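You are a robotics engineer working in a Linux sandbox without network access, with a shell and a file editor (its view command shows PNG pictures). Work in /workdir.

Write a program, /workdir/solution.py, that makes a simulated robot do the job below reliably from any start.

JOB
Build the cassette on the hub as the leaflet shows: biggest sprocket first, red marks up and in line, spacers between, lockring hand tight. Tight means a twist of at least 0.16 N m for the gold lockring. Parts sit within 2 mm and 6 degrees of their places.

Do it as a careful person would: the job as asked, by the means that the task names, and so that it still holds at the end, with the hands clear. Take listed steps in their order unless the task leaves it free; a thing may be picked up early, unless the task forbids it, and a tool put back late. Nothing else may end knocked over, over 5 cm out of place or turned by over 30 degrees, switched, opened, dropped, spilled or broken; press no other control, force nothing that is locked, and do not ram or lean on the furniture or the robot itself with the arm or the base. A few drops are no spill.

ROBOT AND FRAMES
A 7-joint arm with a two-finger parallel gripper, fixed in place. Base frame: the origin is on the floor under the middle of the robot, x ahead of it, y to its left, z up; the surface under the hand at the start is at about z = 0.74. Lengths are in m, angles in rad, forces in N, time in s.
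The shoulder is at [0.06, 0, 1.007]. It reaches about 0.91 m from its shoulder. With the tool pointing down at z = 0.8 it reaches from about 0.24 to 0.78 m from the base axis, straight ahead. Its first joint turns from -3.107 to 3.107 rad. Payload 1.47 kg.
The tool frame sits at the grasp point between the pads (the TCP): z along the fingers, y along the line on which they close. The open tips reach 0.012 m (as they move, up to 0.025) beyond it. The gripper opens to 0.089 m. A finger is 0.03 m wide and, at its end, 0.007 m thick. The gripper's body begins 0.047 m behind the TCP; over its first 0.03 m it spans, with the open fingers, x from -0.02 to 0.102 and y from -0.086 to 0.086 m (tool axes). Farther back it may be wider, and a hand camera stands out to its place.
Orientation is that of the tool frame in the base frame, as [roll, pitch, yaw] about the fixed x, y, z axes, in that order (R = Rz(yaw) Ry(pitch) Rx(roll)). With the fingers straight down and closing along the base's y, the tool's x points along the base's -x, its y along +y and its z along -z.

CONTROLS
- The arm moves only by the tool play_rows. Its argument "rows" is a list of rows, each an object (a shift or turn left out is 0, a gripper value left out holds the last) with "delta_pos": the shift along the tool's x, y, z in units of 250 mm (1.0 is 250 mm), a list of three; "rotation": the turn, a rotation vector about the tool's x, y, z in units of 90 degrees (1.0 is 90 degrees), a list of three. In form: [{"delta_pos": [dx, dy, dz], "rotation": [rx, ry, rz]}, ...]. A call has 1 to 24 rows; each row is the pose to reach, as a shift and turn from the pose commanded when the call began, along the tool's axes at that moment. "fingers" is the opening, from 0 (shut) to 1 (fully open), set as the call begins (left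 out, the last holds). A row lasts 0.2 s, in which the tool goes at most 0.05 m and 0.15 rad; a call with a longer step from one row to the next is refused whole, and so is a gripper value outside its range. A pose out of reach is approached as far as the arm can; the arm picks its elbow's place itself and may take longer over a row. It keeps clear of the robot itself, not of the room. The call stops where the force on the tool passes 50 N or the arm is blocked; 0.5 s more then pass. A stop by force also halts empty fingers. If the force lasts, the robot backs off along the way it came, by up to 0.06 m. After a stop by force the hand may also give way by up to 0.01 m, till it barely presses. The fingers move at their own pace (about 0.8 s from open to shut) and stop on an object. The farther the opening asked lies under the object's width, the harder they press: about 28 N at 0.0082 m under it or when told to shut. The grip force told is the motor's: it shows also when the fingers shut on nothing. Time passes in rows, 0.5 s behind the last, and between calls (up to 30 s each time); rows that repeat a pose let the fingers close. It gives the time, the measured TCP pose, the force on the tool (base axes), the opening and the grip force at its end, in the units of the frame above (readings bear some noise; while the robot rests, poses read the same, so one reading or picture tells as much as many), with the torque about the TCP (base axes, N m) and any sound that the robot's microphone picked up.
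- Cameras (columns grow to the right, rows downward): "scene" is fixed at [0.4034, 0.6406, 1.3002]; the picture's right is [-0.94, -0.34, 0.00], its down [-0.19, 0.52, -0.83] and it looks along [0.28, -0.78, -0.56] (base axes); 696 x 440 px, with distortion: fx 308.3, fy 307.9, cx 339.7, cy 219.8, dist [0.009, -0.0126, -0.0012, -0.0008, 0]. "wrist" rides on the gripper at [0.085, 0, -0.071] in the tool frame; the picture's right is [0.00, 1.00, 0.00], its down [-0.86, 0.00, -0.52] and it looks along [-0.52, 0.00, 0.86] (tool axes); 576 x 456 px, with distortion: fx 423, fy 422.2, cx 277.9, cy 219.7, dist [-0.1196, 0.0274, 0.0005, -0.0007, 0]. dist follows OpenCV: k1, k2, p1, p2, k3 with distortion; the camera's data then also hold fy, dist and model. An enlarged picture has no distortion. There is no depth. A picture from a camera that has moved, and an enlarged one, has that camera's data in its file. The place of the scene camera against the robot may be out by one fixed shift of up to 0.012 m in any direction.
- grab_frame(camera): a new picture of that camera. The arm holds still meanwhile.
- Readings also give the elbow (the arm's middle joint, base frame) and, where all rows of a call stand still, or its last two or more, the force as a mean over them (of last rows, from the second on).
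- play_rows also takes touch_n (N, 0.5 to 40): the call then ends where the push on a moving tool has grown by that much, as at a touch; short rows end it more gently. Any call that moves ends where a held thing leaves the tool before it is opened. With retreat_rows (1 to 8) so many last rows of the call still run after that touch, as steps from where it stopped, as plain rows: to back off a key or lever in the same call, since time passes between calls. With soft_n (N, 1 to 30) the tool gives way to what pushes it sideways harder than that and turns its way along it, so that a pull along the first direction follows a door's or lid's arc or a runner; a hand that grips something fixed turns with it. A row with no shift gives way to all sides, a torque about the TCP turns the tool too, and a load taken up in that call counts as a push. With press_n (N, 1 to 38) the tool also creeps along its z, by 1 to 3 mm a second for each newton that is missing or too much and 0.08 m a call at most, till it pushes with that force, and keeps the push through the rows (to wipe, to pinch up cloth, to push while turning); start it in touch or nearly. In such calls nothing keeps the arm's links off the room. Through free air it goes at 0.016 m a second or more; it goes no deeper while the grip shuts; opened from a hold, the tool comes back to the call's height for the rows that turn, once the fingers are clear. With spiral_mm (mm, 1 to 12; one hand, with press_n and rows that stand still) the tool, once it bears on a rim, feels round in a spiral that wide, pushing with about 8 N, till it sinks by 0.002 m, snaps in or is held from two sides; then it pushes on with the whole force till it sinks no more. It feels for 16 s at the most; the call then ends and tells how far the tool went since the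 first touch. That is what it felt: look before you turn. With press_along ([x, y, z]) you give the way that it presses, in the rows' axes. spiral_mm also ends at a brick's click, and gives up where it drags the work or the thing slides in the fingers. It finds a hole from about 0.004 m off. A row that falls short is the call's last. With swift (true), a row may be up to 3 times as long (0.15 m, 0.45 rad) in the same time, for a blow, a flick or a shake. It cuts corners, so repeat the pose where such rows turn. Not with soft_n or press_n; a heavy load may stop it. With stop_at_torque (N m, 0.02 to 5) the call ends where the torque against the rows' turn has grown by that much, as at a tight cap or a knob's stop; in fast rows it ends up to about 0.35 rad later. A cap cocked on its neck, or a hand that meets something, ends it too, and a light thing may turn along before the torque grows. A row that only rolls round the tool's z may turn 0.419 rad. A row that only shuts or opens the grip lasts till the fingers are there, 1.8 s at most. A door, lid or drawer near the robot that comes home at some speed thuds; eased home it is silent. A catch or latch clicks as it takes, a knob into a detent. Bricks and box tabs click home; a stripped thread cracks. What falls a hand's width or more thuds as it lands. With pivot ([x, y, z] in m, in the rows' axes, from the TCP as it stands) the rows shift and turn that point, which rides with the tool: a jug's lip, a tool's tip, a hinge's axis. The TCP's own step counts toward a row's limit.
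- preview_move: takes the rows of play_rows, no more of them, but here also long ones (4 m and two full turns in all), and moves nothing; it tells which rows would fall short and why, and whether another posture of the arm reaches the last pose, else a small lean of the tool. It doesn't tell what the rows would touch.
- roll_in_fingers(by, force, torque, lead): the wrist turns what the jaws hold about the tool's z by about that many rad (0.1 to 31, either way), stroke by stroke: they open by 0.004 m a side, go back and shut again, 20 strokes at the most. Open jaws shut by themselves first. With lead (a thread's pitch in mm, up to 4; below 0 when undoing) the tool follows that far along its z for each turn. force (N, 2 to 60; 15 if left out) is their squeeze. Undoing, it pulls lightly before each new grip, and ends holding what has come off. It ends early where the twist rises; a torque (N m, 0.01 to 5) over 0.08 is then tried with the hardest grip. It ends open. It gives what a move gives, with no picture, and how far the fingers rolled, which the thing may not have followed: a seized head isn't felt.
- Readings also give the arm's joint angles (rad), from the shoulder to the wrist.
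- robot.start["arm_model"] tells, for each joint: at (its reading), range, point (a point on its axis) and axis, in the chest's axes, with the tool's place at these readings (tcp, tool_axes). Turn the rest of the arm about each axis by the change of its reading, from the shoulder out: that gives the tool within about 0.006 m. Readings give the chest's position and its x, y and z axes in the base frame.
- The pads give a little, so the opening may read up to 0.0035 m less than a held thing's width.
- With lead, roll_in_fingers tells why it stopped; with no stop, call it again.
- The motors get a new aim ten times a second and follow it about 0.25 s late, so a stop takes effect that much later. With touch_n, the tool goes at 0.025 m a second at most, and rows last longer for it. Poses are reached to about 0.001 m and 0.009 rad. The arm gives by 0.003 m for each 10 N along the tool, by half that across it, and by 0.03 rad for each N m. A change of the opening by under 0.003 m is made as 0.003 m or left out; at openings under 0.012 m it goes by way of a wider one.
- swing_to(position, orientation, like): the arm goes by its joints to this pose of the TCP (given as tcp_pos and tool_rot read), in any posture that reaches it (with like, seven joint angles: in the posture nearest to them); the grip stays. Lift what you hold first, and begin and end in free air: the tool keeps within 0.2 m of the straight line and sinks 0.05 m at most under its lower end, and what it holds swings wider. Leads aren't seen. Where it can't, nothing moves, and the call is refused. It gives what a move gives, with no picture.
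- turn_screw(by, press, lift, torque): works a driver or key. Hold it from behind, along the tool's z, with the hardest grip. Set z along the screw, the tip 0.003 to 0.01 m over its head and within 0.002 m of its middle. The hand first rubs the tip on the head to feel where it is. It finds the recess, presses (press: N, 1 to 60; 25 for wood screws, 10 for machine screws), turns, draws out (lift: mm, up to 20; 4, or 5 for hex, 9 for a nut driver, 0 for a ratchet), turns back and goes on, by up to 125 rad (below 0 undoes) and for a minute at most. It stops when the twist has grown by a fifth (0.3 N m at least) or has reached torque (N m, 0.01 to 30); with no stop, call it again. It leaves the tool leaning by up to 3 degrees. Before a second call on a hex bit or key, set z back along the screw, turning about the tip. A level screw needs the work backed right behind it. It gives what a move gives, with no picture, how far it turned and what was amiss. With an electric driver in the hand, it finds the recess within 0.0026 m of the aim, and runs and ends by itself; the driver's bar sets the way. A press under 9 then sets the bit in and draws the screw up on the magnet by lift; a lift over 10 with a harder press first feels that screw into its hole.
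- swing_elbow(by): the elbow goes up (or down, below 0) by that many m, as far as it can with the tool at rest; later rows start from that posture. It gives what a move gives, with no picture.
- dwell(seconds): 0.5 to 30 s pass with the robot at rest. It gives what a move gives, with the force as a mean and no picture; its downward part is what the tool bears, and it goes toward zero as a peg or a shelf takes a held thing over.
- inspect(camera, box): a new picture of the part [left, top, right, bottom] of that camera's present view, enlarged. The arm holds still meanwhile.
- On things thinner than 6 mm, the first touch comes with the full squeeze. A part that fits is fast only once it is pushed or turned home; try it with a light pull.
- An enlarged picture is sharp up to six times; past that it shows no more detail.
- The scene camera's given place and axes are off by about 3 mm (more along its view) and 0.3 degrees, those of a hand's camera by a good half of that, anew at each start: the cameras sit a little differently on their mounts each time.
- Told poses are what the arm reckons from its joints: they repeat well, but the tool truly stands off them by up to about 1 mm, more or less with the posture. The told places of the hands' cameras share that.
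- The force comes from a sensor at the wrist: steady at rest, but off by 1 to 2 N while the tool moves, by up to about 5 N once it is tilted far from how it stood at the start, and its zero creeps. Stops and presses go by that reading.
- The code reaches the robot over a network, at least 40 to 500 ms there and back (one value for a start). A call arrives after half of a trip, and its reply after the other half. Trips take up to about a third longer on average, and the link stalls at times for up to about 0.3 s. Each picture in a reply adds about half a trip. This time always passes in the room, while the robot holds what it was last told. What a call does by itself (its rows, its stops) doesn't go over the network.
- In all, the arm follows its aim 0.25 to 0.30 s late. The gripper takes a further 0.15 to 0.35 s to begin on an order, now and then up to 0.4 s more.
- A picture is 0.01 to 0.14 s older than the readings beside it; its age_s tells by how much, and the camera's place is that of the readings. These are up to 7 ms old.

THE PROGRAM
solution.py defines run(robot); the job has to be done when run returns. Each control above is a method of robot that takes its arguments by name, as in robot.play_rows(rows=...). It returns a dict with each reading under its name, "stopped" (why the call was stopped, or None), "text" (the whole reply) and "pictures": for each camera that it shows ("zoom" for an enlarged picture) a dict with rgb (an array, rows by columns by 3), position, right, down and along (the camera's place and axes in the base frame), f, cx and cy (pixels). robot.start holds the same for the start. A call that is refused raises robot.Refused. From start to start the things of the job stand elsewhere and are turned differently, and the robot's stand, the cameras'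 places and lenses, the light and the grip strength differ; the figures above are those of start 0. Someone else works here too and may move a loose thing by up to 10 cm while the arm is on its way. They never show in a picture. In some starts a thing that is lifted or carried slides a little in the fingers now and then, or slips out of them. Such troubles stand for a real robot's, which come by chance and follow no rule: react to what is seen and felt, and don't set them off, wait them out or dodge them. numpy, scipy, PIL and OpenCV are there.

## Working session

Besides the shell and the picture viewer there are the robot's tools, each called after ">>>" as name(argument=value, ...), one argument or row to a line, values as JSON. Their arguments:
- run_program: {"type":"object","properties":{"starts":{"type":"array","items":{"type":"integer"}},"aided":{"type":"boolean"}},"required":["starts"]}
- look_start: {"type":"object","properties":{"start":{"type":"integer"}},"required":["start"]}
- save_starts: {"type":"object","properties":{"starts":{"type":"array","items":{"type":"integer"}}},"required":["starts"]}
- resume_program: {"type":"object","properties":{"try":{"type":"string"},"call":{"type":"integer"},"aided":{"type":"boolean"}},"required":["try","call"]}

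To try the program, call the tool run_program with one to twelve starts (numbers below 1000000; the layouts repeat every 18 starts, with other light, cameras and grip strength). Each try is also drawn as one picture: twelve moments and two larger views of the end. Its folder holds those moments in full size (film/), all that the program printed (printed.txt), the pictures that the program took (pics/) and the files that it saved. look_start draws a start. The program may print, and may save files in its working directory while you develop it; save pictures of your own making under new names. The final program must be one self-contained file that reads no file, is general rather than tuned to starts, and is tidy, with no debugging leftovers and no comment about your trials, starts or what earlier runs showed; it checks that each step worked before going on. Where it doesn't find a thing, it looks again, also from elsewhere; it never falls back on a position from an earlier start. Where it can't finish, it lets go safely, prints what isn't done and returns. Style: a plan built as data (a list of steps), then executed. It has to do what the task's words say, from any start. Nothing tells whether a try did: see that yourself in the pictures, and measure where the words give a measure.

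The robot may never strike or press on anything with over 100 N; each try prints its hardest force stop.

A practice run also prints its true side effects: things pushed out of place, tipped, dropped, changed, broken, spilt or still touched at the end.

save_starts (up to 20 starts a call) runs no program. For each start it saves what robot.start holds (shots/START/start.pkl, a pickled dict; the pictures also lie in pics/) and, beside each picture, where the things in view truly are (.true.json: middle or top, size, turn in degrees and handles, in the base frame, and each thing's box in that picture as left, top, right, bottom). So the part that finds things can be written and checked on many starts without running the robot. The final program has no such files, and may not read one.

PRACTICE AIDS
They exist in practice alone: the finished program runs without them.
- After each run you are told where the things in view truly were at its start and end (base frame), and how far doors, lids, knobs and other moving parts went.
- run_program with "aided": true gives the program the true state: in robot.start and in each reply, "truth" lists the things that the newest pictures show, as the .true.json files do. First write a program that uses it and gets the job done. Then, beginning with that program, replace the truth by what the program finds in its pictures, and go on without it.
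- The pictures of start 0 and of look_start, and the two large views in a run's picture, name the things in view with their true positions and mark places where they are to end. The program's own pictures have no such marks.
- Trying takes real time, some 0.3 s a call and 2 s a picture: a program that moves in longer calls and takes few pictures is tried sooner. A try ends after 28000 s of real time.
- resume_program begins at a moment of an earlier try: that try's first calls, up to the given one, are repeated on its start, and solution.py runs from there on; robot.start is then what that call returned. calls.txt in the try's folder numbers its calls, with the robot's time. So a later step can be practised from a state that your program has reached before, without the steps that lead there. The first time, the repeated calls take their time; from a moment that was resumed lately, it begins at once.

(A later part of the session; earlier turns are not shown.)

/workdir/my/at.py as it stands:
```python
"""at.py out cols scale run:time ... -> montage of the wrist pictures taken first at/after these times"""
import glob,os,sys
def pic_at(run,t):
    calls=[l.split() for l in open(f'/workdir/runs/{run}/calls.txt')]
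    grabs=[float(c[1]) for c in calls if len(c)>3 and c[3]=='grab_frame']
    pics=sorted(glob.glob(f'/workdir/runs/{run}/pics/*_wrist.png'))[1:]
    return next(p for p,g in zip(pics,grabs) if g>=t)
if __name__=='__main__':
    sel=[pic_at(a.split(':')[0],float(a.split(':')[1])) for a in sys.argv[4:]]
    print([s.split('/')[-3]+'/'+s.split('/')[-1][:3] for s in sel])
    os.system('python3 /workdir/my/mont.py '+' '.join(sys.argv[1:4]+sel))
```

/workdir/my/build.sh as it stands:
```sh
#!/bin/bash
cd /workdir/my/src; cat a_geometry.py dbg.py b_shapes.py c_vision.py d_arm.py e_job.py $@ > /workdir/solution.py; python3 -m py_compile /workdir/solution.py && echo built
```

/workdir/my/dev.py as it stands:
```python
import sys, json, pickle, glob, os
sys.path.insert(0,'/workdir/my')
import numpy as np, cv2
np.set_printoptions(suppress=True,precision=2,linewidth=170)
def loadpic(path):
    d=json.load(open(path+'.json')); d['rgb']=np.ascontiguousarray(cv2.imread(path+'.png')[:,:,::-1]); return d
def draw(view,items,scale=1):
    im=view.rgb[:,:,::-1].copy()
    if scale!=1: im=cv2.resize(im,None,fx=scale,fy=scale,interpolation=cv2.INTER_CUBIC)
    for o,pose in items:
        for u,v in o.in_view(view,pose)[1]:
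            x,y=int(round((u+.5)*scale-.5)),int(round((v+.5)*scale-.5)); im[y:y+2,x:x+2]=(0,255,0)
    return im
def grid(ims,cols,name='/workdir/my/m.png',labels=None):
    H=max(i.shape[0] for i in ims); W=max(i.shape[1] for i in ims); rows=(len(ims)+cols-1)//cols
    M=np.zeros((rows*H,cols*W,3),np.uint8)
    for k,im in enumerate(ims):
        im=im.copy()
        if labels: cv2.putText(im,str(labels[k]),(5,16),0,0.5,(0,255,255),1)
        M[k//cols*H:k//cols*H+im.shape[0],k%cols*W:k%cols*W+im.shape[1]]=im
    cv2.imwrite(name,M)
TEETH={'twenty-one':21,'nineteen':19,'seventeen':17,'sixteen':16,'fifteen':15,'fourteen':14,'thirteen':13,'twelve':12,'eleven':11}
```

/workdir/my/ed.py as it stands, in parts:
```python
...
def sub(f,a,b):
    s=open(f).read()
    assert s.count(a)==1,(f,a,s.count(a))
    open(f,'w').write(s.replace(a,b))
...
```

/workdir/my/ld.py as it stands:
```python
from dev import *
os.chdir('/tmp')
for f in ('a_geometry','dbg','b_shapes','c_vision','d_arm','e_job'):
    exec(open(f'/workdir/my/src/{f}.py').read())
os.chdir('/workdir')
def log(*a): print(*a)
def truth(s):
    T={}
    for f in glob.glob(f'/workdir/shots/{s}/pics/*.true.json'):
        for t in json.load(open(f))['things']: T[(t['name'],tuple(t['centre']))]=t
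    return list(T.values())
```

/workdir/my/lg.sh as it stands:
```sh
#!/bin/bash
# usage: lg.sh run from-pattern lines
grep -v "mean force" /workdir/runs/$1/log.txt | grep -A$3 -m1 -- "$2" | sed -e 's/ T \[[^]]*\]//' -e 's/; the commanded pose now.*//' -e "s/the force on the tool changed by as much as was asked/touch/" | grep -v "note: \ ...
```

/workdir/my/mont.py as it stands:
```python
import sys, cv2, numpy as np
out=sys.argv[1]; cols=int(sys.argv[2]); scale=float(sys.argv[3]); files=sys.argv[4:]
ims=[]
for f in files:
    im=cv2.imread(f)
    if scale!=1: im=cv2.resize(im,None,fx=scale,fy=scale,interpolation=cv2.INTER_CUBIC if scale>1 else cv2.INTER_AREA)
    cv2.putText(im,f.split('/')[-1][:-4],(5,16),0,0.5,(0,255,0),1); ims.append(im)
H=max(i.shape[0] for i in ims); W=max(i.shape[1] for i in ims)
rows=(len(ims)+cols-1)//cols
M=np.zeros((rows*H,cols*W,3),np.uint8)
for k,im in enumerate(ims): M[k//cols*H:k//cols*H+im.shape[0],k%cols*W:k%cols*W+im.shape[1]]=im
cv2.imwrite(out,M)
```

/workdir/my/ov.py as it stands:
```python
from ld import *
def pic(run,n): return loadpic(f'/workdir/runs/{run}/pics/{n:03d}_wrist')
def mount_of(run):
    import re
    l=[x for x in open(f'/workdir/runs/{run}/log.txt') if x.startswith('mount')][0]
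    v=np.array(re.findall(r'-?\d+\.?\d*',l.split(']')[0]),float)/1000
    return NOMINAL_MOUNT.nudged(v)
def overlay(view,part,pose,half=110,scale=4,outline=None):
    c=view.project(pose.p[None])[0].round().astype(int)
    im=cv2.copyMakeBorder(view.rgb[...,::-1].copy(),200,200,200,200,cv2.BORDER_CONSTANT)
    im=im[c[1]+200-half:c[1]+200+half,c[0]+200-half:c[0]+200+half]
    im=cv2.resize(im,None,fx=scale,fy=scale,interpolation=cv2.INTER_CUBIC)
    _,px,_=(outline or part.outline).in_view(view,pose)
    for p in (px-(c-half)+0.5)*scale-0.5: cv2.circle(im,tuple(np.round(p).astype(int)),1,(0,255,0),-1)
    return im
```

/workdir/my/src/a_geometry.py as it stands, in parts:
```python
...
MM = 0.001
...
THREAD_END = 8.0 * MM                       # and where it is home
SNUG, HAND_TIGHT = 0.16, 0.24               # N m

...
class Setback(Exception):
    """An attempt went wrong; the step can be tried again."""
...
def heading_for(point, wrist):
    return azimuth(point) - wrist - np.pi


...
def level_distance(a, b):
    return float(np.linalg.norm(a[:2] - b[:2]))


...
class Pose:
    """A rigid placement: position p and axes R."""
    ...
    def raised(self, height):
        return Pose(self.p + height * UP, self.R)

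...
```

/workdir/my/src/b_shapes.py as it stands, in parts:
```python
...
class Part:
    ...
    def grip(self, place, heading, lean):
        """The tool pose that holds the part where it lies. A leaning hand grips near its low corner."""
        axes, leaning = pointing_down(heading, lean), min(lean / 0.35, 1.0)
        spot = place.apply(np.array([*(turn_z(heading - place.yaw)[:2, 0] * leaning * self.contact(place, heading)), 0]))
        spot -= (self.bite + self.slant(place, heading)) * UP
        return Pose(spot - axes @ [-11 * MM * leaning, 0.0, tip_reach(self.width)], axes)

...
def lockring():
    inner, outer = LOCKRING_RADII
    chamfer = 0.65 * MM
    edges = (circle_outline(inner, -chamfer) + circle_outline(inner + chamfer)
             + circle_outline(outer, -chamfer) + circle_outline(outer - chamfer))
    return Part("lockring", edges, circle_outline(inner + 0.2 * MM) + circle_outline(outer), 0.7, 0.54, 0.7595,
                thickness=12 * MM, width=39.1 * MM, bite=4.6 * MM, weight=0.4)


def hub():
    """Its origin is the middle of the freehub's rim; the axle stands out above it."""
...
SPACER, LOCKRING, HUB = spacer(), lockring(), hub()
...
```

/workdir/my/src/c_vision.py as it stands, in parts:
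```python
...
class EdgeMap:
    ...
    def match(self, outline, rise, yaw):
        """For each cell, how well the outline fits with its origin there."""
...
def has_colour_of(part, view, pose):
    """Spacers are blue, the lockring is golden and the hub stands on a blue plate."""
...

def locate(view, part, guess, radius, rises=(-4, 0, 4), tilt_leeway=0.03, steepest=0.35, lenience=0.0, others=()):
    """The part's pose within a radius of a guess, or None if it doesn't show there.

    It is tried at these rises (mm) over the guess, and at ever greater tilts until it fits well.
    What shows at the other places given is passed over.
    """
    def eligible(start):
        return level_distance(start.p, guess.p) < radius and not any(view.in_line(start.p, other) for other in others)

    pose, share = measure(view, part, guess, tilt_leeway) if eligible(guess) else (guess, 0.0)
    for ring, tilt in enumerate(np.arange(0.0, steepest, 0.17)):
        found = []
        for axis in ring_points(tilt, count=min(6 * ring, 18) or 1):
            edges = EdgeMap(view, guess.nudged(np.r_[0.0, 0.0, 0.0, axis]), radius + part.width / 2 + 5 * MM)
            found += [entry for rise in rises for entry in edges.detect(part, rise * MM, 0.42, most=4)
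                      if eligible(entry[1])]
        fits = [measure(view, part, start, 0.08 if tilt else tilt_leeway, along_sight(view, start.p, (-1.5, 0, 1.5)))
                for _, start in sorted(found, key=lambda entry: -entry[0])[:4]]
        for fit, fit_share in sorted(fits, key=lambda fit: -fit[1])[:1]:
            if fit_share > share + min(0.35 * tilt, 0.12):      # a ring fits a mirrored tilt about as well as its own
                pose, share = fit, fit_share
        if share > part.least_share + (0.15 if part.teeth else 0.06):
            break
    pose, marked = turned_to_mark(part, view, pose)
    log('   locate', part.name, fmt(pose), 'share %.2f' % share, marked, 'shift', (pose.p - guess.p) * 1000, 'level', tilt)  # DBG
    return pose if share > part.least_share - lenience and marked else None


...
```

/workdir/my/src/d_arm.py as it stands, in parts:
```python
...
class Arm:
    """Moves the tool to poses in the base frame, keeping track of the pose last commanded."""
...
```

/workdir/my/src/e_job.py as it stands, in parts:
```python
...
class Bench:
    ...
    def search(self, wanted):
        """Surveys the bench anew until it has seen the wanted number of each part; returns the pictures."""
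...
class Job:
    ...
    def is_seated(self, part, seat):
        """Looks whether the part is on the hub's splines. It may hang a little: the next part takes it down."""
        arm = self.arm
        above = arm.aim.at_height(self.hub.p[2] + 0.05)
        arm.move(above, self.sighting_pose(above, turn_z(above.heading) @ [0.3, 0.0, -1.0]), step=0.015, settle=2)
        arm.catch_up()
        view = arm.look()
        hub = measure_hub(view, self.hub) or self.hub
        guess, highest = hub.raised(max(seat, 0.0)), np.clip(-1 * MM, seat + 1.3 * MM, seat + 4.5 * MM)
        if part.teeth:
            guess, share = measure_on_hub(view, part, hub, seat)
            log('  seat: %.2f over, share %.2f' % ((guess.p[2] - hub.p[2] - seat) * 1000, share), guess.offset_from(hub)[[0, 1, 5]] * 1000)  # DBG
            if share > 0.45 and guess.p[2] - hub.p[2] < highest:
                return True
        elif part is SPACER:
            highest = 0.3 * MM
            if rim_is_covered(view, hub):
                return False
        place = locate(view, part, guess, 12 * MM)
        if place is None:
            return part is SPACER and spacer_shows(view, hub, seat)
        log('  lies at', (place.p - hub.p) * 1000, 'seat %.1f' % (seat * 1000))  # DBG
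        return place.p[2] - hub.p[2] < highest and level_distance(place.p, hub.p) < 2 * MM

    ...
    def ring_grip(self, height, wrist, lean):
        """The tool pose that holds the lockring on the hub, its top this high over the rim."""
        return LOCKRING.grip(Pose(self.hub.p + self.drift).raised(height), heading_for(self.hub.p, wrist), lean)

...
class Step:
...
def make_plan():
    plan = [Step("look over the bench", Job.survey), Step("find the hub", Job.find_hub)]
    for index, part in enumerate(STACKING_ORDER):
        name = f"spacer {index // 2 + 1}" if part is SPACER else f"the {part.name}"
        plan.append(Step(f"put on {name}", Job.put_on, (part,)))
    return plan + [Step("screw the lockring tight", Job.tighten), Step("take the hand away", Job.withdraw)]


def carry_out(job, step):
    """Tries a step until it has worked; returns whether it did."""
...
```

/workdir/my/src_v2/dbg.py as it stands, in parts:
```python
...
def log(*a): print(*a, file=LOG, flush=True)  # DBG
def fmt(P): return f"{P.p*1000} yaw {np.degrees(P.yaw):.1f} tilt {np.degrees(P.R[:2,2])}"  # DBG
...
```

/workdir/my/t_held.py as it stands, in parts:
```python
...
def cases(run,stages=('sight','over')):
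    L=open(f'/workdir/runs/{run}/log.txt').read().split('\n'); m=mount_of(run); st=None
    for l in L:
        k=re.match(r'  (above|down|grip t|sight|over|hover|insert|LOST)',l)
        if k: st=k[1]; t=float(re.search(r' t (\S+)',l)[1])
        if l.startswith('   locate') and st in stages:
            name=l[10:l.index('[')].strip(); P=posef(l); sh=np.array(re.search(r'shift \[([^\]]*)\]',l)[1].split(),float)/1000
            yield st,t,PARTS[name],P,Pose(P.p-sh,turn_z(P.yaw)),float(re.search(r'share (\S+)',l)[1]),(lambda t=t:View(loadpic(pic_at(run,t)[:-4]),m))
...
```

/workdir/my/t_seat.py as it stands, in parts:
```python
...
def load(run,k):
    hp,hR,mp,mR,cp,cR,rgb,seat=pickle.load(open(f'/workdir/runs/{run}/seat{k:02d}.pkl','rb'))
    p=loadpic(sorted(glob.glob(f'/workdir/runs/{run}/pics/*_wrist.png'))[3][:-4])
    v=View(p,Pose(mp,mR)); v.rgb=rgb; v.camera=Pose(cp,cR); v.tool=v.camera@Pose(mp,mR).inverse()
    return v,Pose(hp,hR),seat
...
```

```bash
cd /workdir/my; ./lg.sh 028_start11 "===== put on the lockring" 22 200; echo; ./lg.sh 028_start8 "===== put on the lockring" 40 200
```

```text
===== put on the lockring
  grip: cost 3.5 wrists -48 2 lean 22 gap 17.5 hublean 22 slant 0.0
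  above t 604.4 p [763.2 152.8 826.7] err [-0.07 -0.48  0.1   0.21  0.31  1.96] F [0.1, -0.2, 0.0] w 0.0507 g 0.1 q [ 0.63 -0.81]
   locate lockring [761.31 152.25 761.89] yaw -0.0 tilt [0.02 0.04] share 0.48 True shift [-1.42 -0.1   2.39] level 0.34
survey 29.999999999999996 0.68 [1, 0, 0, 0, 0, 0, 0, 0, 0, 0, 0, 1]
hub [(0.43, array([775., 291.]), -136)]
21-tooth sprocket []
19-tooth sprocket []
17-tooth sprocket []
16-tooth sprocket []
15-tooth sprocket []
14-tooth sprocket []
13-tooth sprocket []
12-tooth sprocket []
11-tooth sprocket []
spacer []
lockring [(0.84, array([763., 152.]), 0)]
TROUBLE the lockring isn't where it was
  grip: cost 3.5 wrists -48 2 lean 22 gap 17.5 hublean 22 slant 0.0
  above t 619.8 p [763.2 153.4 826.8] err [-0.17  0.04  0.2  -1.64 -2.9   0.46] F [-0.2, -0.3, 0.1] w 0.0507 g 0.1 q [ 0.01 -1.16]
   locate lockring [761.22 151.77 761.12] yaw -0.0 tilt [0.08 0.05] share 0.49 True shift [-1.61 -0.66  1.62] level 0.34
survey 29.999999999999996 0.68 [1, 0, 0, 0, 0, 0, 0, 0, 0, 0, 0, 1]
hub [(0.43, array([775., 291.]), -136)]

===== put on the lockring
  grip: cost 1.3 wrists -5 -91 lean 0 gap 10.5 hublean 0 slant 0.0
  above t 572.2 p [ 450.9 -397.3  823.8] err [ 0.07 -0.28 -0.45  0.45 -0.38  0.13] F [-0.3, 0.1, 0.1] w 0.0508 g 0.0 q [-0.44 -0.28]
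   locate lockring [ 453.27 -395.27  763.34] yaw 0.0 tilt [-0.04  0.28] share 0.57 True shift [2.45 1.74 3.84] level 0.34
  grip: cost 1.4 wrists -5 -91 lean 0 gap 9.9 hublean -0 slant 0.1
  down -0.3 t 577.8 p [ 453.5 -396.2  782.7] err [ 0.23 -0.93 -0.33  1.74  1.15  0.13] F [-0.3, 0.1, -0.1] w 0.0508 g 0.0 q [-0.4 -0.3]
  grip t 579.3 p [ 453.6 -396.2  782.9] err [ 0.33 -0.93 -0.13  0.45 -0.38  0.13] F [-0.4, 0.1, -0.1] w 0.0279 g 0.1 q [-0.4 -0.3]
  LOST t 579.3 p [ 453.6 -396.2  782.9] err [ 0.33 -0.93 -0.13  0.45 -0.38  0.13] F [-0.4, 0.1, -0.1] w 0.0279 g 0.1 q [-0.4 -0.3]
TROUBLE the lockring isn't in the hand
  looking at [ 453.27 -395.27  748.  ] 588.5
   locate lockring [ 426.09 -378.82  771.31] yaw 0.0 tilt [-0.06  0.12] share 0.54 True shift [-27.18  16.45  23.31] level 0.8500000000000001
  grip: cost 4.6 wrists -86 -91 lean 0 gap 6.9 hublean 0 slant 0.0
  above t 606.8 p [ 426.2 -378.8  824.1] err [ 0.11  0.02 -0.1   1.22  1.02 -0.13] F [-0.2, 0.2, -0.1] w 0.0508 g 0.2 q [-0.21 -1.58]
   locate lockring [ 426.95 -377.65  765.18] yaw -0.0 tilt [-2.81  1.25] share 0.61 True shift [ 0.85  1.17 -6.12] level 0.17
  grip: cost 8.2 wrists -86 -91 lean 0 gap 6.4 hublean -1 slant 0.9
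  down 0.3 t 611.9 p [ 427.6 -378.   784.3] err [ 0.65 -0.35  0.31  1.22  1.02 -0.13] F [-0.4, 0.1, 0.0] w 0.0508 g 0.1 q [-0.19 -1.59]
  grip t 613.4 p [ 427.9 -378.3  786.8] err [ 0.95 -0.65  2.81  0.31  0.26 -0.13] F [-0.6, 0.4, 4.7] w 0.0279 g 0.3 q [-0.2  -1.59]
  LOST t 613.4 p [ 427.9 -378.3  786.8] err [ 0.95 -0.65  2.81  0.31  0.26 -0.13] F [-0.6, 0.4, 4.7] w 0.0279 g 0.3 q [-0.2  -1.59]
TROUBLE the lockring isn't in the hand
  looking at [ 426.95 -377.65  748.  ] 623.8
   locate lockring [ 425.42 -378.19  752.88] yaw -0.0 tilt [0.03 0.01] share 0.55 True shift [-1.53 -0.54  4.88] level 0.8500000000000001
  grip: cost 18.9 wrists -86 -91 lean 0 gap 5.5 hublean 0 slant 0.0
   unwinding [1.372, -0.714, -2.035, 1.948, -0.777, 0.99, -0.986]
  above t 649.7 p [ 425.2 -377.5  824.2] err [-0.22  0.   -0.05 -0.84  1.91  3.87] F [-0.7, 0.2, -0.1] w 0.0508 g 0.2 q [-0.03 -1.51]
   locate lockring [ 424.35 -380.25  759.83] yaw -0.0 tilt [0.68 1.54] share 0.51 True shift [-1.07 -2.07  6.96] level 0.34
   locate lockring [ 425.68 -378.83  762.89] yaw 0.0 tilt [-0.67  0.09] share 0.60 True shift [ 0.26 -0.64 10.01] level 0.8500000000000001
  grip: cost 15.8 wrists -86 -91 lean 0 gap 6.6 hublean -0 slant 0.2
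  down -0.1 t 659.4 p [ 426.1 -379.7  782.4] err [ 0.42 -0.87 -0.07 -0.84  1.91  3.87] F [-0.6, 0.4, 0.0] w 0.0508 g 0.1 q [-0.03 -1.52]
  grip t 660.9 p [ 426.2 -379.7  782.6] err [ 0.52 -0.87  0.13 -0.84  1.91  3.87] F [-0.6, 0.5, 0.3] w 0.0387 g 27.5 q [-0.03 -1.52]
  weight 0.30 of 0.40
  sight t 665.4 p [ 527.5 -333.7  918.8] err [-0.15  0.   -0.03 -2.06 -5.42 -1.07] F [-0.2, 0.5, -0.4] w 0.0387 g 27.6 q [ 0.06 -1.64]
   hub [ 551.53 -290.18  860.38] yaw -179.7 tilt [0.01 0.01] share 0.58 moved [-0.18  0.16  1.76]
   locate lockring [ 526.43 -333.78  897.68] yaw 19.9 tilt [ 0.56 -0.12] share 0.76 True shift [ 0.14 -0.69 -1.45] level 0.0
  over t 668.9 p [ 551.9 -289.7  910.9] err [-0.33  0.37 -0.15  0.87 -1.77 -2.01] F [-0.4, 0.2, -0.5] w 0.0387 g 27.6 q [ 0.09 -1.55]
   locate lockring [ 551.29 -289.53  889.59] yaw 19.9 tilt [-0.11 -0.07] share 0.74 True shift [-0.01  0.05  0.01] level 0.0
  hover t 671.0 p [ 552.3 -289.7  898.6] err [ 0.03  0.46 -0.44  0.05 -1.73 -2.02] F [-0.5, 0.3, -0.3] w 0.0387 g 27.4 q [ 0.09 -1.55]
  off axis [ 0.06  0.46 17.05]
  insert 13.3 goal 14.5 seat 14.5 t 672.4 p [ 552.3 -290.2  894.8] err [ 0.03 -0.04  1.76 -0.94 -3.47 -2.01] F [-1.5, 0.5, 2.4] w 0.0387 g 27.6 q [ 0.08 -1.55]
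   hub [ 551.82 -290.24  859.14] yaw -179.4 tilt [0. 0.] share 0.31 moved [ 0.28 -0.06 -1.24]
   locate lockring [ 551.7  -290.53  873.07] yaw -179.7 tilt [ 0.38 -1.22] share 0.72 True shift [ 0.16 -0.35 -1.82] level 0.0
  lies at [ 0.16 -0.35 12.68] seat 14.5
```

```bash
cd /workdir/my; cat > slides.py <<'E'
import re,glob,sys
import numpy as np
for pat in sys.argv[1:]:
  for run in sorted(glob.glob('/workdir/runs/'+pat)):
    try: L=open(run+'/log.txt').read().split('\n')
    except: continue
    step=''; st=''; n=0; ev=[]
    for l in L:
        if l.startswith('====='): step=l[6:].replace('put on ','').replace('the ','')[:9]
        m=re.match(r'  (above|down|grip t|sight|over|hover|insert|LOST|SLIPPED)',l)
        if m: 
            st=m[1]; t=re.search(r' t (\S+)',l); t=t[1] if t else ''
            if st=='grip t': n+=1
            if st in('LOST','SLIPPED'): ev.append(f'{step} {st} t{t} '+re.search(r'p (\[[^\]]*\])',l)[1])
        if l.startswith('   locate') and st in('sight','over'):
            s=float(re.search(r'share (\S+)',l)[1]); sh=np.array(re.search(r'shift \[([^\]]*)\]',l)[1].split(),float); ti=np.array(re.search(r'tilt \[([^\]]*)\]',l)[1].split(),float)
            if s<0.6 or np.linalg.norm(sh)>2.2 or abs(ti).max()>3: ev.append(f'{step} {st} t{t} sh{sh} ti{ti} s{s}')
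    print(run.split('/')[-1],n,'grips'); 
    for e in ev[:12]: print('    ',e)
E
python3 slides.py '028_*'; for s in 2 5 6 8 9 11; do grep -h "rim blue" /workdir/runs/028_start$s/log.txt | awk '{printf "%s ",$3}'; echo; done
```

```text
028_start11 17 grips
     spacer 8 sight t553.1 sh[0.63 0.13 2.28] ti[-1.35  0.5 ] s0.61
028_start2 18 grips
     15-tooth  sight t294.7 sh[-1.47  2.86  0.31] ti[ 1.77 -0.46] s0.89
     13-tooth  over t417.2 sh[ 0.5  -1.15  2.51] ti[3.78 2.09] s0.91
028_start5 18 grips
028_start6 18 grips
028_start8 20 grips
     lockring LOST t579.3 [ 453.6 -396.2  782.9]
     lockring LOST t613.4 [ 427.9 -378.3  786.8]
028_start9 18 grips
     spacer 1 sight t106.5 sh[1.21 0.73 2.31] ti[ 0.3  -0.27] s0.63
0.00 0.00 0.00 0.00 0.00 0.00 0.00 0.00 
0.00 0.00 0.00 0.00 0.00 0.00 0.00 0.00 
0.00 0.00 0.00 0.00 0.00 0.00 0.00 0.00 
0.00 0.00 0.00 0.00 0.00 0.00 0.00 0.00 
0.00 0.00 0.00 0.00 0.00 0.00 0.00 0.00 
0.00 0.00 0.00 0.00 0.00 0.00 0.00 0.00 
```

```bash
cd /workdir/my; cat > t_ring.py <<'E'
from t_held import *
import ld
ld.log=lambda *a:None
ims=[]
for run in ['028_start11','028_start8','028_start2','028_start5','028_start6','028_start9','026_start1','026_start4','026_start14','025_start3','025_start7']:
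    k=0
    for st,t,part,P,guess,share,V in cases(run,('above',)):
        if part is LOCKRING and k<(2 if run=='028_start8' else 1):
            k+=1; v=V(); print(run,t,fmt(P),share)
            ims.append(overlay(v,part,P,half=70,scale=3))
while len(ims)%4: ims.append(ims[0]*0)
cv2.imwrite('/tmp/m.png',np.vstack([np.hstack(ims[i:i+4]) for i in range(0,len(ims),4)]))
E
python3 t_ring.py; grep -h -A12 '"gold lockring"' /workdir/shots/8/pics/*scene.true.json | tr -d ' \n' | cut -c1-400
```

```text
028_start11 604.4 [761.31 152.25 761.89] yaw -0.0 tilt [0.02 0.04] 0.48
028_start8 572.2 [ 453.27 -395.27  763.34] yaw 0.0 tilt [-0.04  0.28] 0.57
028_start8 606.8 [ 426.95 -377.65  765.18] yaw 0.0 tilt [-2.81  1.25] 0.61
028_start2 539.9 [620.64 138.13 762.04] yaw -0.0 tilt [0.13 0.09] 0.63
028_start5 598.5 [ 424.07 -336.5   761.29] yaw 0.0 tilt [ 0.13 -0.08] 0.66
028_start6 620.2 [681.23  76.23 761.56] yaw 0.0 tilt [ 0.15 -0.12] 0.67
028_start9 640.9 [586.91 104.74 760.49] yaw -0.0 tilt [-0.01 -0.17] 0.55
026_start1 610.6 [565.3  105.01 761.94] yaw -0.0 tilt [-0.12 -0.19] 0.74
026_start4 571.5 [661.39 188.38 762.64] yaw -0.0 tilt [-0.15 -0.07] 0.71
026_start14 522.4 [758.21 144.16 762.15] yaw 0.0 tilt [-0.05  0.  ] 0.67
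025_start3 562.6 [770.21 100.93 762.72] yaw -0.0 tilt [-0.04 -0.08] 0.63
025_start7 616.1 [780.85  71.3  763.61] yaw -0.0 tilt [-0.18 -0.04] 0.66
```

View /tmp/m.png

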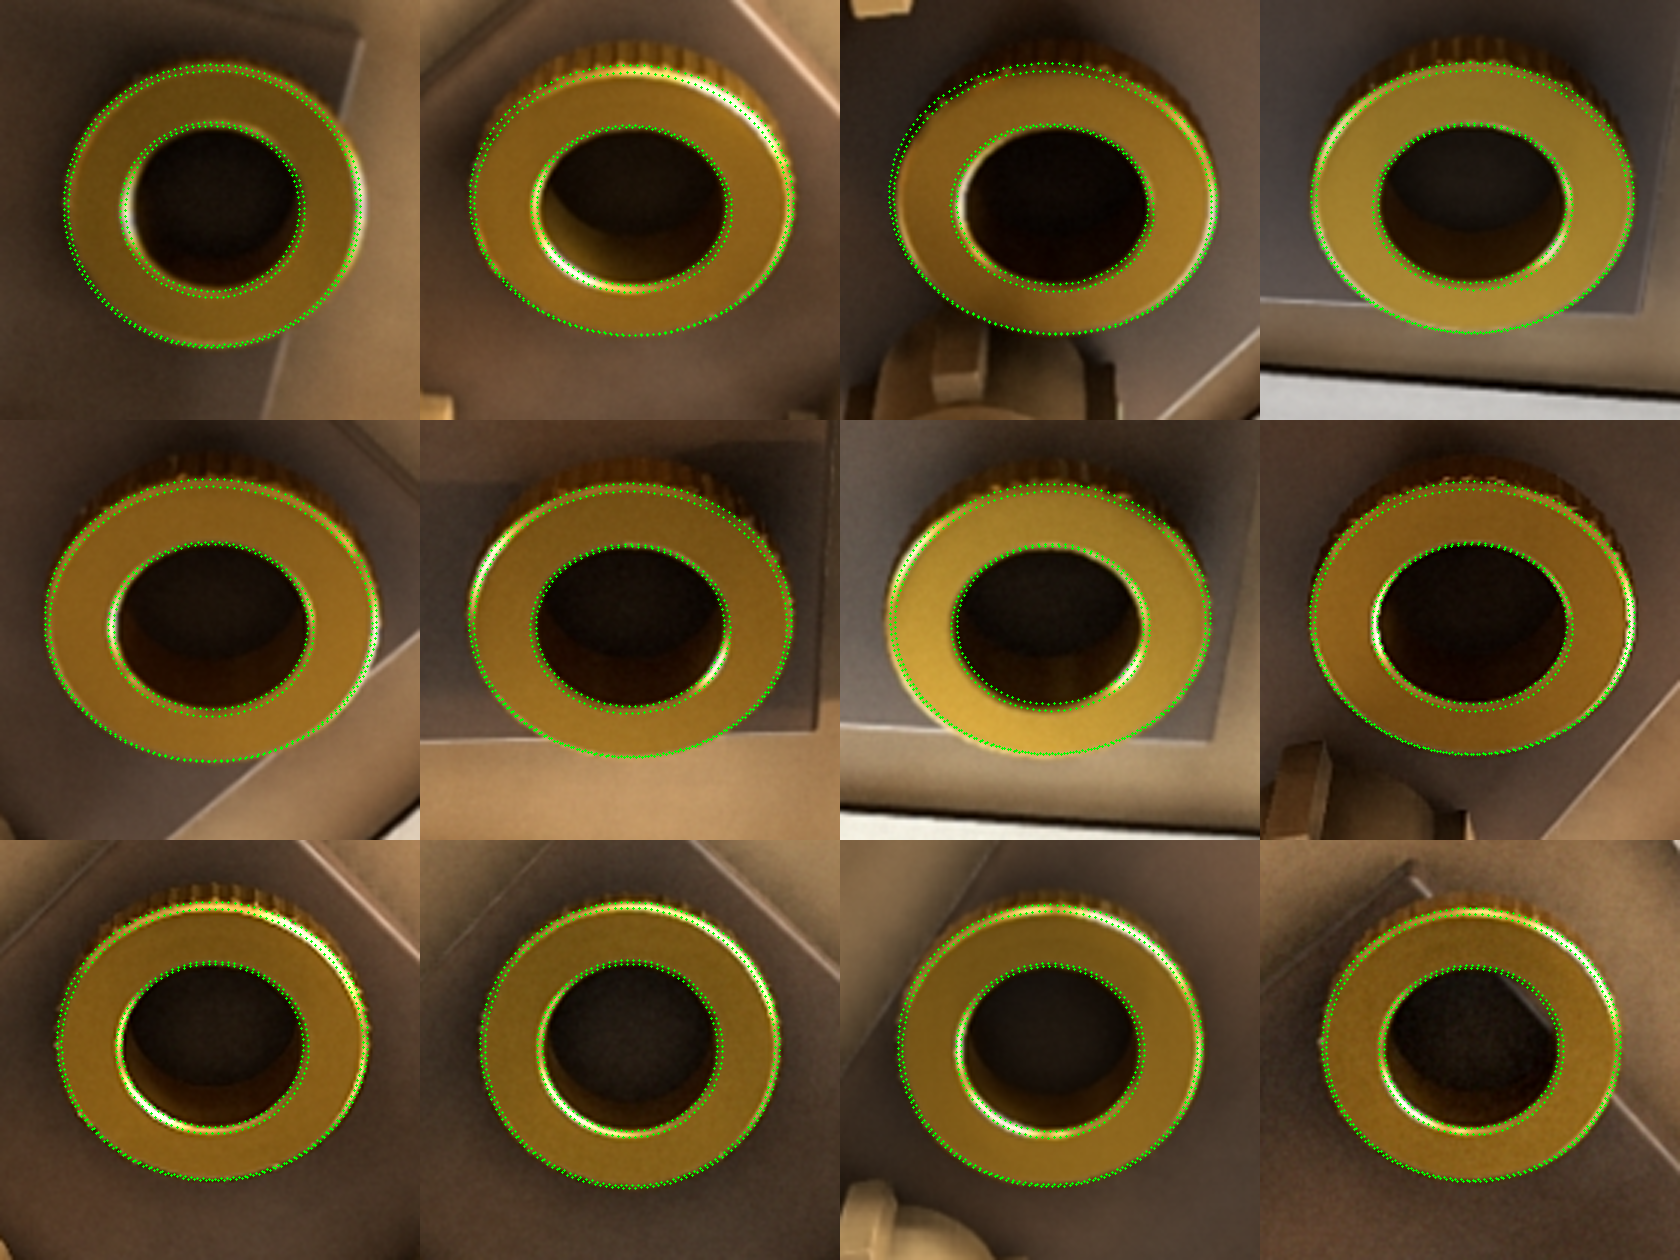

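```bash
cd /workdir/my; python3 - <<'E'
from ed import *
sub('b_shapes.py','bite=4.6 * MM, weight=0.4','bite=7.0 * MM, weight=0.4')
sub('a_geometry.py','SNUG, HAND_TIGHT','TURNING_BITE = 4.6 * MM                     # how far the finger tips reach below its top while they turn it\nSNUG, HAND_TIGHT')
sub('e_job.py','''        return LOCKRING.grip(Pose(self.hub.p + self.drift).raised(height), heading_for(self.hub.p, wrist), lean)''',
'''        grip = LOCKRING.grip(Pose(self.hub.p + self.drift).raised(height), heading_for(self.hub.p, wrist), lean)
        return grip.raised(LOCKRING.bite - TURNING_BITE)''')
sub('c_vision.py','steepest=0.35, lenience=0.0, others=()','steepest=0.35, lenience=0.12, others=()')
sub('c_vision.py','return pose if share > part.least_share - lenience and marked else None','return pose if share > part.least_share - lenience and marked and has_colour_of(part, view, pose) else None')
sub('e_job.py','place = locate(view, part, guess, 12 * MM)','place = locate(view, part, guess, 12 * MM, lenience=0.0 if part is SPACER else 0.12)')
E
cat > src/x5.py <<'E'


_play = Arm.play
Arm.drop_in = None
def play(self, poses, **options):
    if self.drop_in is None or 'fingers' in options or 'touch_n' in options or 'press_n' in options or JOB.load is None:
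        return _play(self, poses, **options)
    if self.drop_in >= len(poses):
        self.drop_in -= len(poses)
        return _play(self, poses, **options)
    k = self.drop_in
    while k < len(poses) and JOB.load.part is not SPACER and 4 * MM < level_distance((poses[k] @ JOB.load.held).p, JOB.hub.p) < 0.12:
        k += 1
    if k >= len(poses):
        self.drop_in = 0
        return _play(self, poses, **options)
    self.drop_in, w = None, self.opening
    _play(self, poses[:k + 1] + [poses[k]])
    _play(self, [self.aim], fingers=min((w + 8 * MM) / 0.09, 1))
    log('  INJECTED drop at', self.tool.p * 1000, 'from hub', (self.tool.p - JOB.hub.p) * 1000)
    _play(self, [self.aim], fingers=(w - 11 * MM) / 0.09)
    raise Setback('dropped')
Arm.play = play

def run(robot):
    global JOB
    JOB = job = Job(robot); plan = make_plan()
    rng = np.random.default_rng(int(abs(robot.start['joint angles'][0]) * 1e4) + SEED)
    for index, step in enumerate(plan):
        log('=====', step.title)
        job.arm.drop_in = int(rng.integers(5, 34)) if 2 <= index < 20 and rng.random() < RATE else None
        if not carry_out(job, step):
            carry_out(job, Step("let go", Job.give_up))
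            print("Not done: " + step.title)
            return
    print("done")
SEED, RATE = 0, 0.6
E
./build.sh x5.py
```

```text
built
```

>>> run_program(
  starts=[10,12,13],
)

```text
start 10: the program ran to its end; ended at 1400 s after 525 calls; force stops 0; side effects: none; picture: runs/029_start10/film.png
truly, at the start (base frame, m): twenty-one tooth sprocket middle [0.272, 0.349, 0.777], turned -62.0 degrees; blue spacer middle [0.468, 0.096, 0.771], turned -42.0 degrees; nineteen tooth sprocket middle [0.35, 0.265, 0.777], turned -59.0 degrees; blue spacer middle [0.516, 0.053, 0.771], turned -42.0 degrees; seventeen tooth sprocket middle [0.421, 0.192, 0.777], turned -23.0 degrees; blue spacer middle [0.563, 0.011, 0.771], turned -42.0 degrees; sixteen tooth sprocket middle [0.35, 0.429, 0.777], turned -74.0 degrees; blue spacer middle [0.511, 0.144, 0.771], turned -42.0 degrees; fifteen tooth sprocket middle [0.414, 0.352, 0.777], turned -38.0 degrees; blue spacer middle [0.559, 0.101, 0.771], turned -42.0 degrees; fourteen tooth sprocket middle [0.481, 0.275, 0.777], turned -29.0 degrees; blue spacer middle [0.606, 0.058, 0.771], turned -42.0 degrees; thirteen tooth sprocket middle [0.422, 0.49, 0.777], turned -67.0 degrees; blue spacer middle [0.554, 0.191, 0.771], turned -42.0 degrees; twelve tooth sprocket middle [0.484, 0.417, 0.777], turned -76.0 degrees; blue spacer middle [0.602, 0.148, 0.771], turned -42.0 degrees
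truly, at the end (base frame, m): twenty-one tooth sprocket middle [0.666, 0.256, 0.825], turned -45.0 degrees; blue spacer middle [0.468, 0.096, 0.771], turned -42.0 degrees; nineteen tooth sprocket middle [0.666, 0.256, 0.829], turned -45.0 degrees; seventeen tooth sprocket middle [0.666, 0.256, 0.833], turned -44.0 degrees; blue spacer middle [0.563, 0.01, 0.771], turned -42.0 degrees; sixteen tooth sprocket middle [0.666, 0.256, 0.837], turned -45.0 degrees; fifteen tooth sprocket middle [0.666, 0.256, 0.842], turned -44.0 degrees; fourteen tooth sprocket middle [0.666, 0.256, 0.846], turned -44.0 degrees; thirteen tooth sprocket middle [0.666, 0.256, 0.852], turned -45.0 degrees; twelve tooth sprocket middle [0.484, 0.417, 0.777], turned -76.0 degrees; eleven tooth sprocket middle [0.545, 0.345, 0.777], turned -61.0 degrees; gold lockring middle [0.642, 0.117, 0.756], turned 93.0 degrees; spacer board middle [0.558, 0.101, 0.757], turned -42.0 degrees; sprocket board middle [0.415, 0.344, 0.76], turned -45.0 degrees; white parts box lid flap middle [0.699, 0.053, 0.741], turned to 0.0 degrees (shut 90.0, open 0.0); leaflet middle [0.717, 0.467, 0.873], turned -36.0 degrees
truly, parts that move: white parts box lid flap turns from 90 (shut) to 0 (open) degrees: 0 at the start, 0 to 0 on the way, 0 at the end
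Trying to put on the 21-tooth sprocket: dropped
Trying to put on spacer 1: dropped
Trying to put on spacer 1: the spacer isn't where it was
Trying to put on spacer 1: the spacer wasn't found
Trying to put on spacer 2: dropped
Trying to put on spacer 3: dropped
Trying to put on spacer 4: dropped
Trying to put on the 15-tooth sprocket: dropped
Trying to put on the 15-tooth sprocket: the 15-tooth sprocket isn't seated on the hub
Trying to put on the 15-tooth sprocket: the 15-tooth sprocket isn't where it was
Trying to put on spacer 5: dropped
Trying to put on the 14-tooth sprocket: the 14-tooth sprocket isn't where it was
Trying to put on spacer 6: dropped
Trying to put on the 13-tooth sprocket: dropped
Trying to put on the 13-tooth sprocket: the 13-tooth sprocket couldn't be brought over the hub
Trying to put on the 13-tooth sprocket: the 13-tooth sprocket couldn't be brought over the hub
Trying to put on the 13-tooth sprocket: the 13-tooth sprocket couldn't be brought over the hub
Trying to put on the 13-tooth sprocket: the 13-tooth sprocket isn't in the hand
Trying to put on the 13-tooth sprocket: the 13-tooth sprocket isn't in the hand
Not done: put on the 13-tooth sprocket

start 12: the program ran to its end; ended at 747 s after 189 calls; force stops 0; side effects: none; picture: runs/029_start12/film.png
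truly, at the start (base frame, m): twenty-one tooth sprocket middle [0.272, 0.349, 0.777], turned -62.0 degrees; blue spacer middle [0.475, 0.107, 0.771], turned -46.0 degrees; nineteen tooth sprocket middle [0.35, 0.265, 0.777], turned -59.0 degrees; blue spacer middle [0.52, 0.061, 0.771], turned -46.0 degrees; seventeen tooth sprocket middle [0.421, 0.192, 0.777], turned -23.0 degrees; blue spacer middle [0.564, 0.015, 0.771], turned -46.0 degrees; sixteen tooth sprocket middle [0.35, 0.429, 0.777], turned -74.0 degrees; blue spacer middle [0.521, 0.151, 0.771], turned -46.0 degrees; fifteen tooth sprocket middle [0.414, 0.352, 0.777], turned -38.0 degrees; blue spacer middle [0.566, 0.106, 0.771], turned -46.0 degrees; fourteen tooth sprocket middle [0.481, 0.275, 0.777], turned -29.0 degrees; blue spacer middle [0.61, 0.06, 0.771], turned -46.0 degrees; thirteen tooth sprocket middle [0.422, 0.49, 0.777], turned -67.0 degrees; blue spacer middle [0.567, 0.196, 0.771], turned -46.0 degrees; twelve tooth sprocket middle [0.484, 0.417, 0.777], turned -76.0 degrees; blue spacer middle [0.611, 0.15, 0.771], turned -46.0 degrees
truly, at the end (base frame, m): twenty-one tooth sprocket middle [0.666, 0.256, 0.825], turned -45.0 degrees; blue spacer middle [0.475, 0.107, 0.771], turned -46.0 degrees; nineteen tooth sprocket middle [0.35, 0.265, 0.777], turned -59.0 degrees; blue spacer middle [0.52, 0.061, 0.771], turned -46.0 degrees; seventeen tooth sprocket middle [0.421, 0.192, 0.777], turned -23.0 degrees; blue spacer middle [0.564, 0.015, 0.771], turned -46.0 degrees; sixteen tooth sprocket middle [0.35, 0.429, 0.777], turned -74.0 degrees; blue spacer middle [0.521, 0.151, 0.771], turned -46.0 degrees; fifteen tooth sprocket middle [0.414, 0.352, 0.777], turned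 -38.0 degrees; blue spacer middle [0.566, 0.106, 0.771], turned -46.0 degrees; fourteen tooth sprocket middle [0.481, 0.275, 0.777], turned -29.0 degrees; blue spacer middle [0.61, 0.06, 0.771], turned -46.0 degrees; thirteen tooth sprocket middle [0.422, 0.49, 0.777], turned -67.0 degrees; blue spacer middle [0.576, 0.196, 0.766], turned -71.0 degrees; twelve tooth sprocket middle [0.484, 0.417, 0.777], turned -76.0 degrees; blue spacer middle [0.611, 0.15, 0.771], turned -46.0 degrees
Trying to put on spacer 1: dropped
Trying to put on spacer 1: the spacer wasn't found
Trying to put on spacer 1: the spacer wasn't found
Trying to put on spacer 1: the spacer isn't where it was
Trying to put on spacer 1: the spacer wasn't found
Trying to put on spacer 1: the spacer isn't where it was
Not done: put on spacer 1

start 13: the program ran to its end; ended at 336 s after 241 calls; force stops 0; side effects: none; picture: runs/029_start13/film.png
truly, at the start (base frame, m): twenty-one tooth sprocket middle [0.263, 0.416, 0.777], turned -60.0 degrees; blue spacer middle [0.488, 0.19, 0.771], turned -43.0 degrees; nineteen tooth sprocket middle [0.342, 0.334, 0.777], turned -58.0 degrees; blue spacer middle [0.534, 0.146, 0.771], turned -43.0 degrees; seventeen tooth sprocket middle [0.414, 0.262, 0.777], turned -22.0 degrees; blue spacer middle [0.581, 0.102, 0.771], turned -43.0 degrees; sixteen tooth sprocket middle [0.339, 0.498, 0.777], turned -72.0 degrees; blue spacer middle [0.532, 0.237, 0.771], turned -43.0 degrees; fifteen tooth sprocket middle [0.404, 0.422, 0.777], turned -37.0 degrees; blue spacer middle [0.578, 0.193, 0.771], turned -43.0 degrees; fourteen tooth sprocket middle [0.473, 0.347, 0.777], turned -28.0 degrees; blue spacer middle [0.625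, 0.149, 0.771], turned -43.0 degrees; thirteen tooth sprocket middle [0.41, 0.561, 0.777], turned -66.0 degrees; blue spacer middle [0.576, 0.283, 0.771], turned -43.0 degrees; twelve tooth sprocket middle [0.473, 0.488, 0.777], turned -75.0 degrees; blue spacer middle [0.622, 0.239, 0.771], turned -43.0 degrees
truly, at the end (base frame, m): twenty-one tooth sprocket middle [0.263, 0.416, 0.777], turned -60.0 degrees; blue spacer middle [0.488, 0.19, 0.771], turned -43.0 degrees; nineteen tooth sprocket middle [0.342, 0.334, 0.777], turned -58.0 degrees; blue spacer middle [0.534, 0.146, 0.771], turned -43.0 degrees; seventeen tooth sprocket middle [0.414, 0.262, 0.777], turned -22.0 degrees; blue spacer middle [0.581, 0.102, 0.771], turned -43.0 degrees; sixteen tooth sprocket middle [0.339, 0.498, 0.777], turned -72.0 degrees; blue spacer middle [0.532, 0.237, 0.771], turned -43.0 degrees; fifteen tooth sprocket middle [0.404, 0.422, 0.777], turned -37.0 degrees; blue spacer middle [0.578, 0.193, 0.771], turned -43.0 degrees; fourteen tooth sprocket middle [0.473, 0.347, 0.777], turned -28.0 degrees; blue spacer middle [0.625, 0.149, 0.771], turned -43.0 degrees; thirteen tooth sprocket middle [0.41, 0.561, 0.777], turned -66.0 degrees; blue spacer middle [0.576, 0.283, 0.771], turned -43.0 degrees; twelve tooth sprocket middle [0.473, 0.488, 0.777], turned -75.0 degrees; blue spacer middle [0.622, 0.239, 0.771], turned -43.0 degrees
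Trying to find the hub: the hub wasn't found
Trying to find the hub: the hub wasn't found
Trying to find the hub: the hub wasn't found
Trying to find the hub: the hub wasn't found
Trying to find the hub: the hub wasn't found
Trying to find the hub: the hub wasn't found
Not done: find the hub
```

```bash
cd /workdir/my; grep -v "tooth\|^spacer\|^lock" /workdir/runs/029_start13/log.txt | head -32 | cut -c1-200; ls /workdir/runs/029_start13/pics/*_wrist.png | head -12 | tr '\n' ' '; python3 mont.py /tmp/m.png 3 1 $(ls /workdir/runs/029_start13/pics/*_wrist.png | head -9 | tail -6)
```

```text
===== look over the bench
   note: ['mean force: [-0.03, 0.03, -0.06]']
survey 45.0 0.43 [0, 0, 1, 1, 0, 1, 1, 0, 1, 0, 8, 1]
survey 29.999999999999996 0.68 [0, 0, 1, 1, 0, 1, 1, 0, 1, 0, 8, 1]
survey 14.999999999999998 0.43 [0, 0, 1, 1, 0, 1, 1, 0, 1, 0, 8, 1]
survey 10.0 0.68 [0, 0, 1, 1, 0, 1, 1, 0, 1, 0, 8, 1]
survey 50.0 0.68 [0, 0, 1, 1, 1, 1, 1, 1, 1, 1, 8, 1]
survey 70.0 0.68 [0, 1, 1, 1, 1, 1, 1, 1, 1, 1, 8, 1]
survey 75.0 0.43 [0, 1, 1, 1, 1, 1, 1, 1, 1, 1, 8, 1]
survey -14.999999999999998 0.43 [0, 1, 1, 1, 1, 1, 1, 1, 1, 1, 8, 1]
survey -10.0 0.68 [0, 1, 1, 1, 1, 1, 1, 1, 1, 1, 8, 1]
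survey 90.0 0.68 [0, 1, 1, 1, 1, 1, 1, 1, 1, 1, 8, 1]
survey 105.00000000000001 0.43 [0, 1, 1, 1, 1, 1, 1, 1, 1, 1, 8, 1]
survey -29.999999999999996 0.68 [0, 1, 1, 1, 1, 1, 1, 1, 1, 1, 8, 1]
survey -45.0 0.43 [0, 1, 1, 1, 1, 1, 1, 1, 1, 1, 8, 1]
survey -50.0 0.68 [0, 1, 1, 1, 1, 1, 1, 1, 1, 1, 8, 1]
survey -75.0 0.43 [0, 1, 1, 1, 1, 1, 1, 1, 1, 1, 8, 1]
survey -70.0 0.68 [0, 1, 1, 1, 1, 1, 1, 1, 1, 1, 8, 1]
hub []
mount [ 0.59 -0.   -0.23  2.51  1.9  -1.36] 0.9350263476371765
===== find the hub
survey 29.999999999999996 0.68 [0, 1, 1, 1, 1, 1, 1, 1, 1, 1, 8, 1]
survey 45.0 0.43 [0, 1, 1, 1, 1, 1, 1, 1, 1, 1, 8, 1]
survey 50.0 0.68 [0, 1, 1, 1, 1, 1, 1, 1, 1, 1, 8, 1]
survey 14.999999999999998 0.43 [0, 1, 1, 1, 1, 1, 1, 1, 1, 1, 8, 1]
survey 10.0 0.68 [0, 1, 1, 1, 1, 1, 1, 1, 1, 1, 8, 1]
survey 70.0 0.68 [0, 1, 1, 1, 1, 1, 1, 1, 1, 1, 8, 1]
survey 75.0 0.43 [0, 1, 1, 1, 1, 1, 1, 1, 1, 1, 8, 1]
survey -14.999999999999998 0.43 [0, 1, 1, 1, 1, 1, 1, 1, 1, 1, 8, 1]
survey -10.0 0.68 [0, 1, 1, 1, 1, 1, 1, 1, 1, 1, 8, 1]
survey 90.0 0.68 [0, 1, 1, 1, 1, 1, 1, 1, 1, 1, 8, 1]
survey 105.00000000000001 0.43 [0, 1, 1, 1, 1, 1, 1, 1, 1, 1, 8, 1]
/workdir/runs/029_start13/pics/000_wrist.png /workdir/runs/029_start13/pics/002_wrist.png /workdir/runs/029_start13/pics/004_wrist.png /workdir/runs/029_start13/pics/007_wrist.png /workdir/runs/029_start13/pics/010_wrist.png /workdir/runs/029_start13/pics/012_wrist.png /workdir/runs/029_start13/pics/015_wrist.png /workdir/runs/029_start13/pics/018_wrist.png /workdir/runs/029_start13/pics/020_wrist.png /workdir/runs/029_start13/pics/023_wrist.png /workdir/runs/029_start13/pics/025_wrist.png /workdir/runs/029_start13/pics/028_wrist.png 
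```

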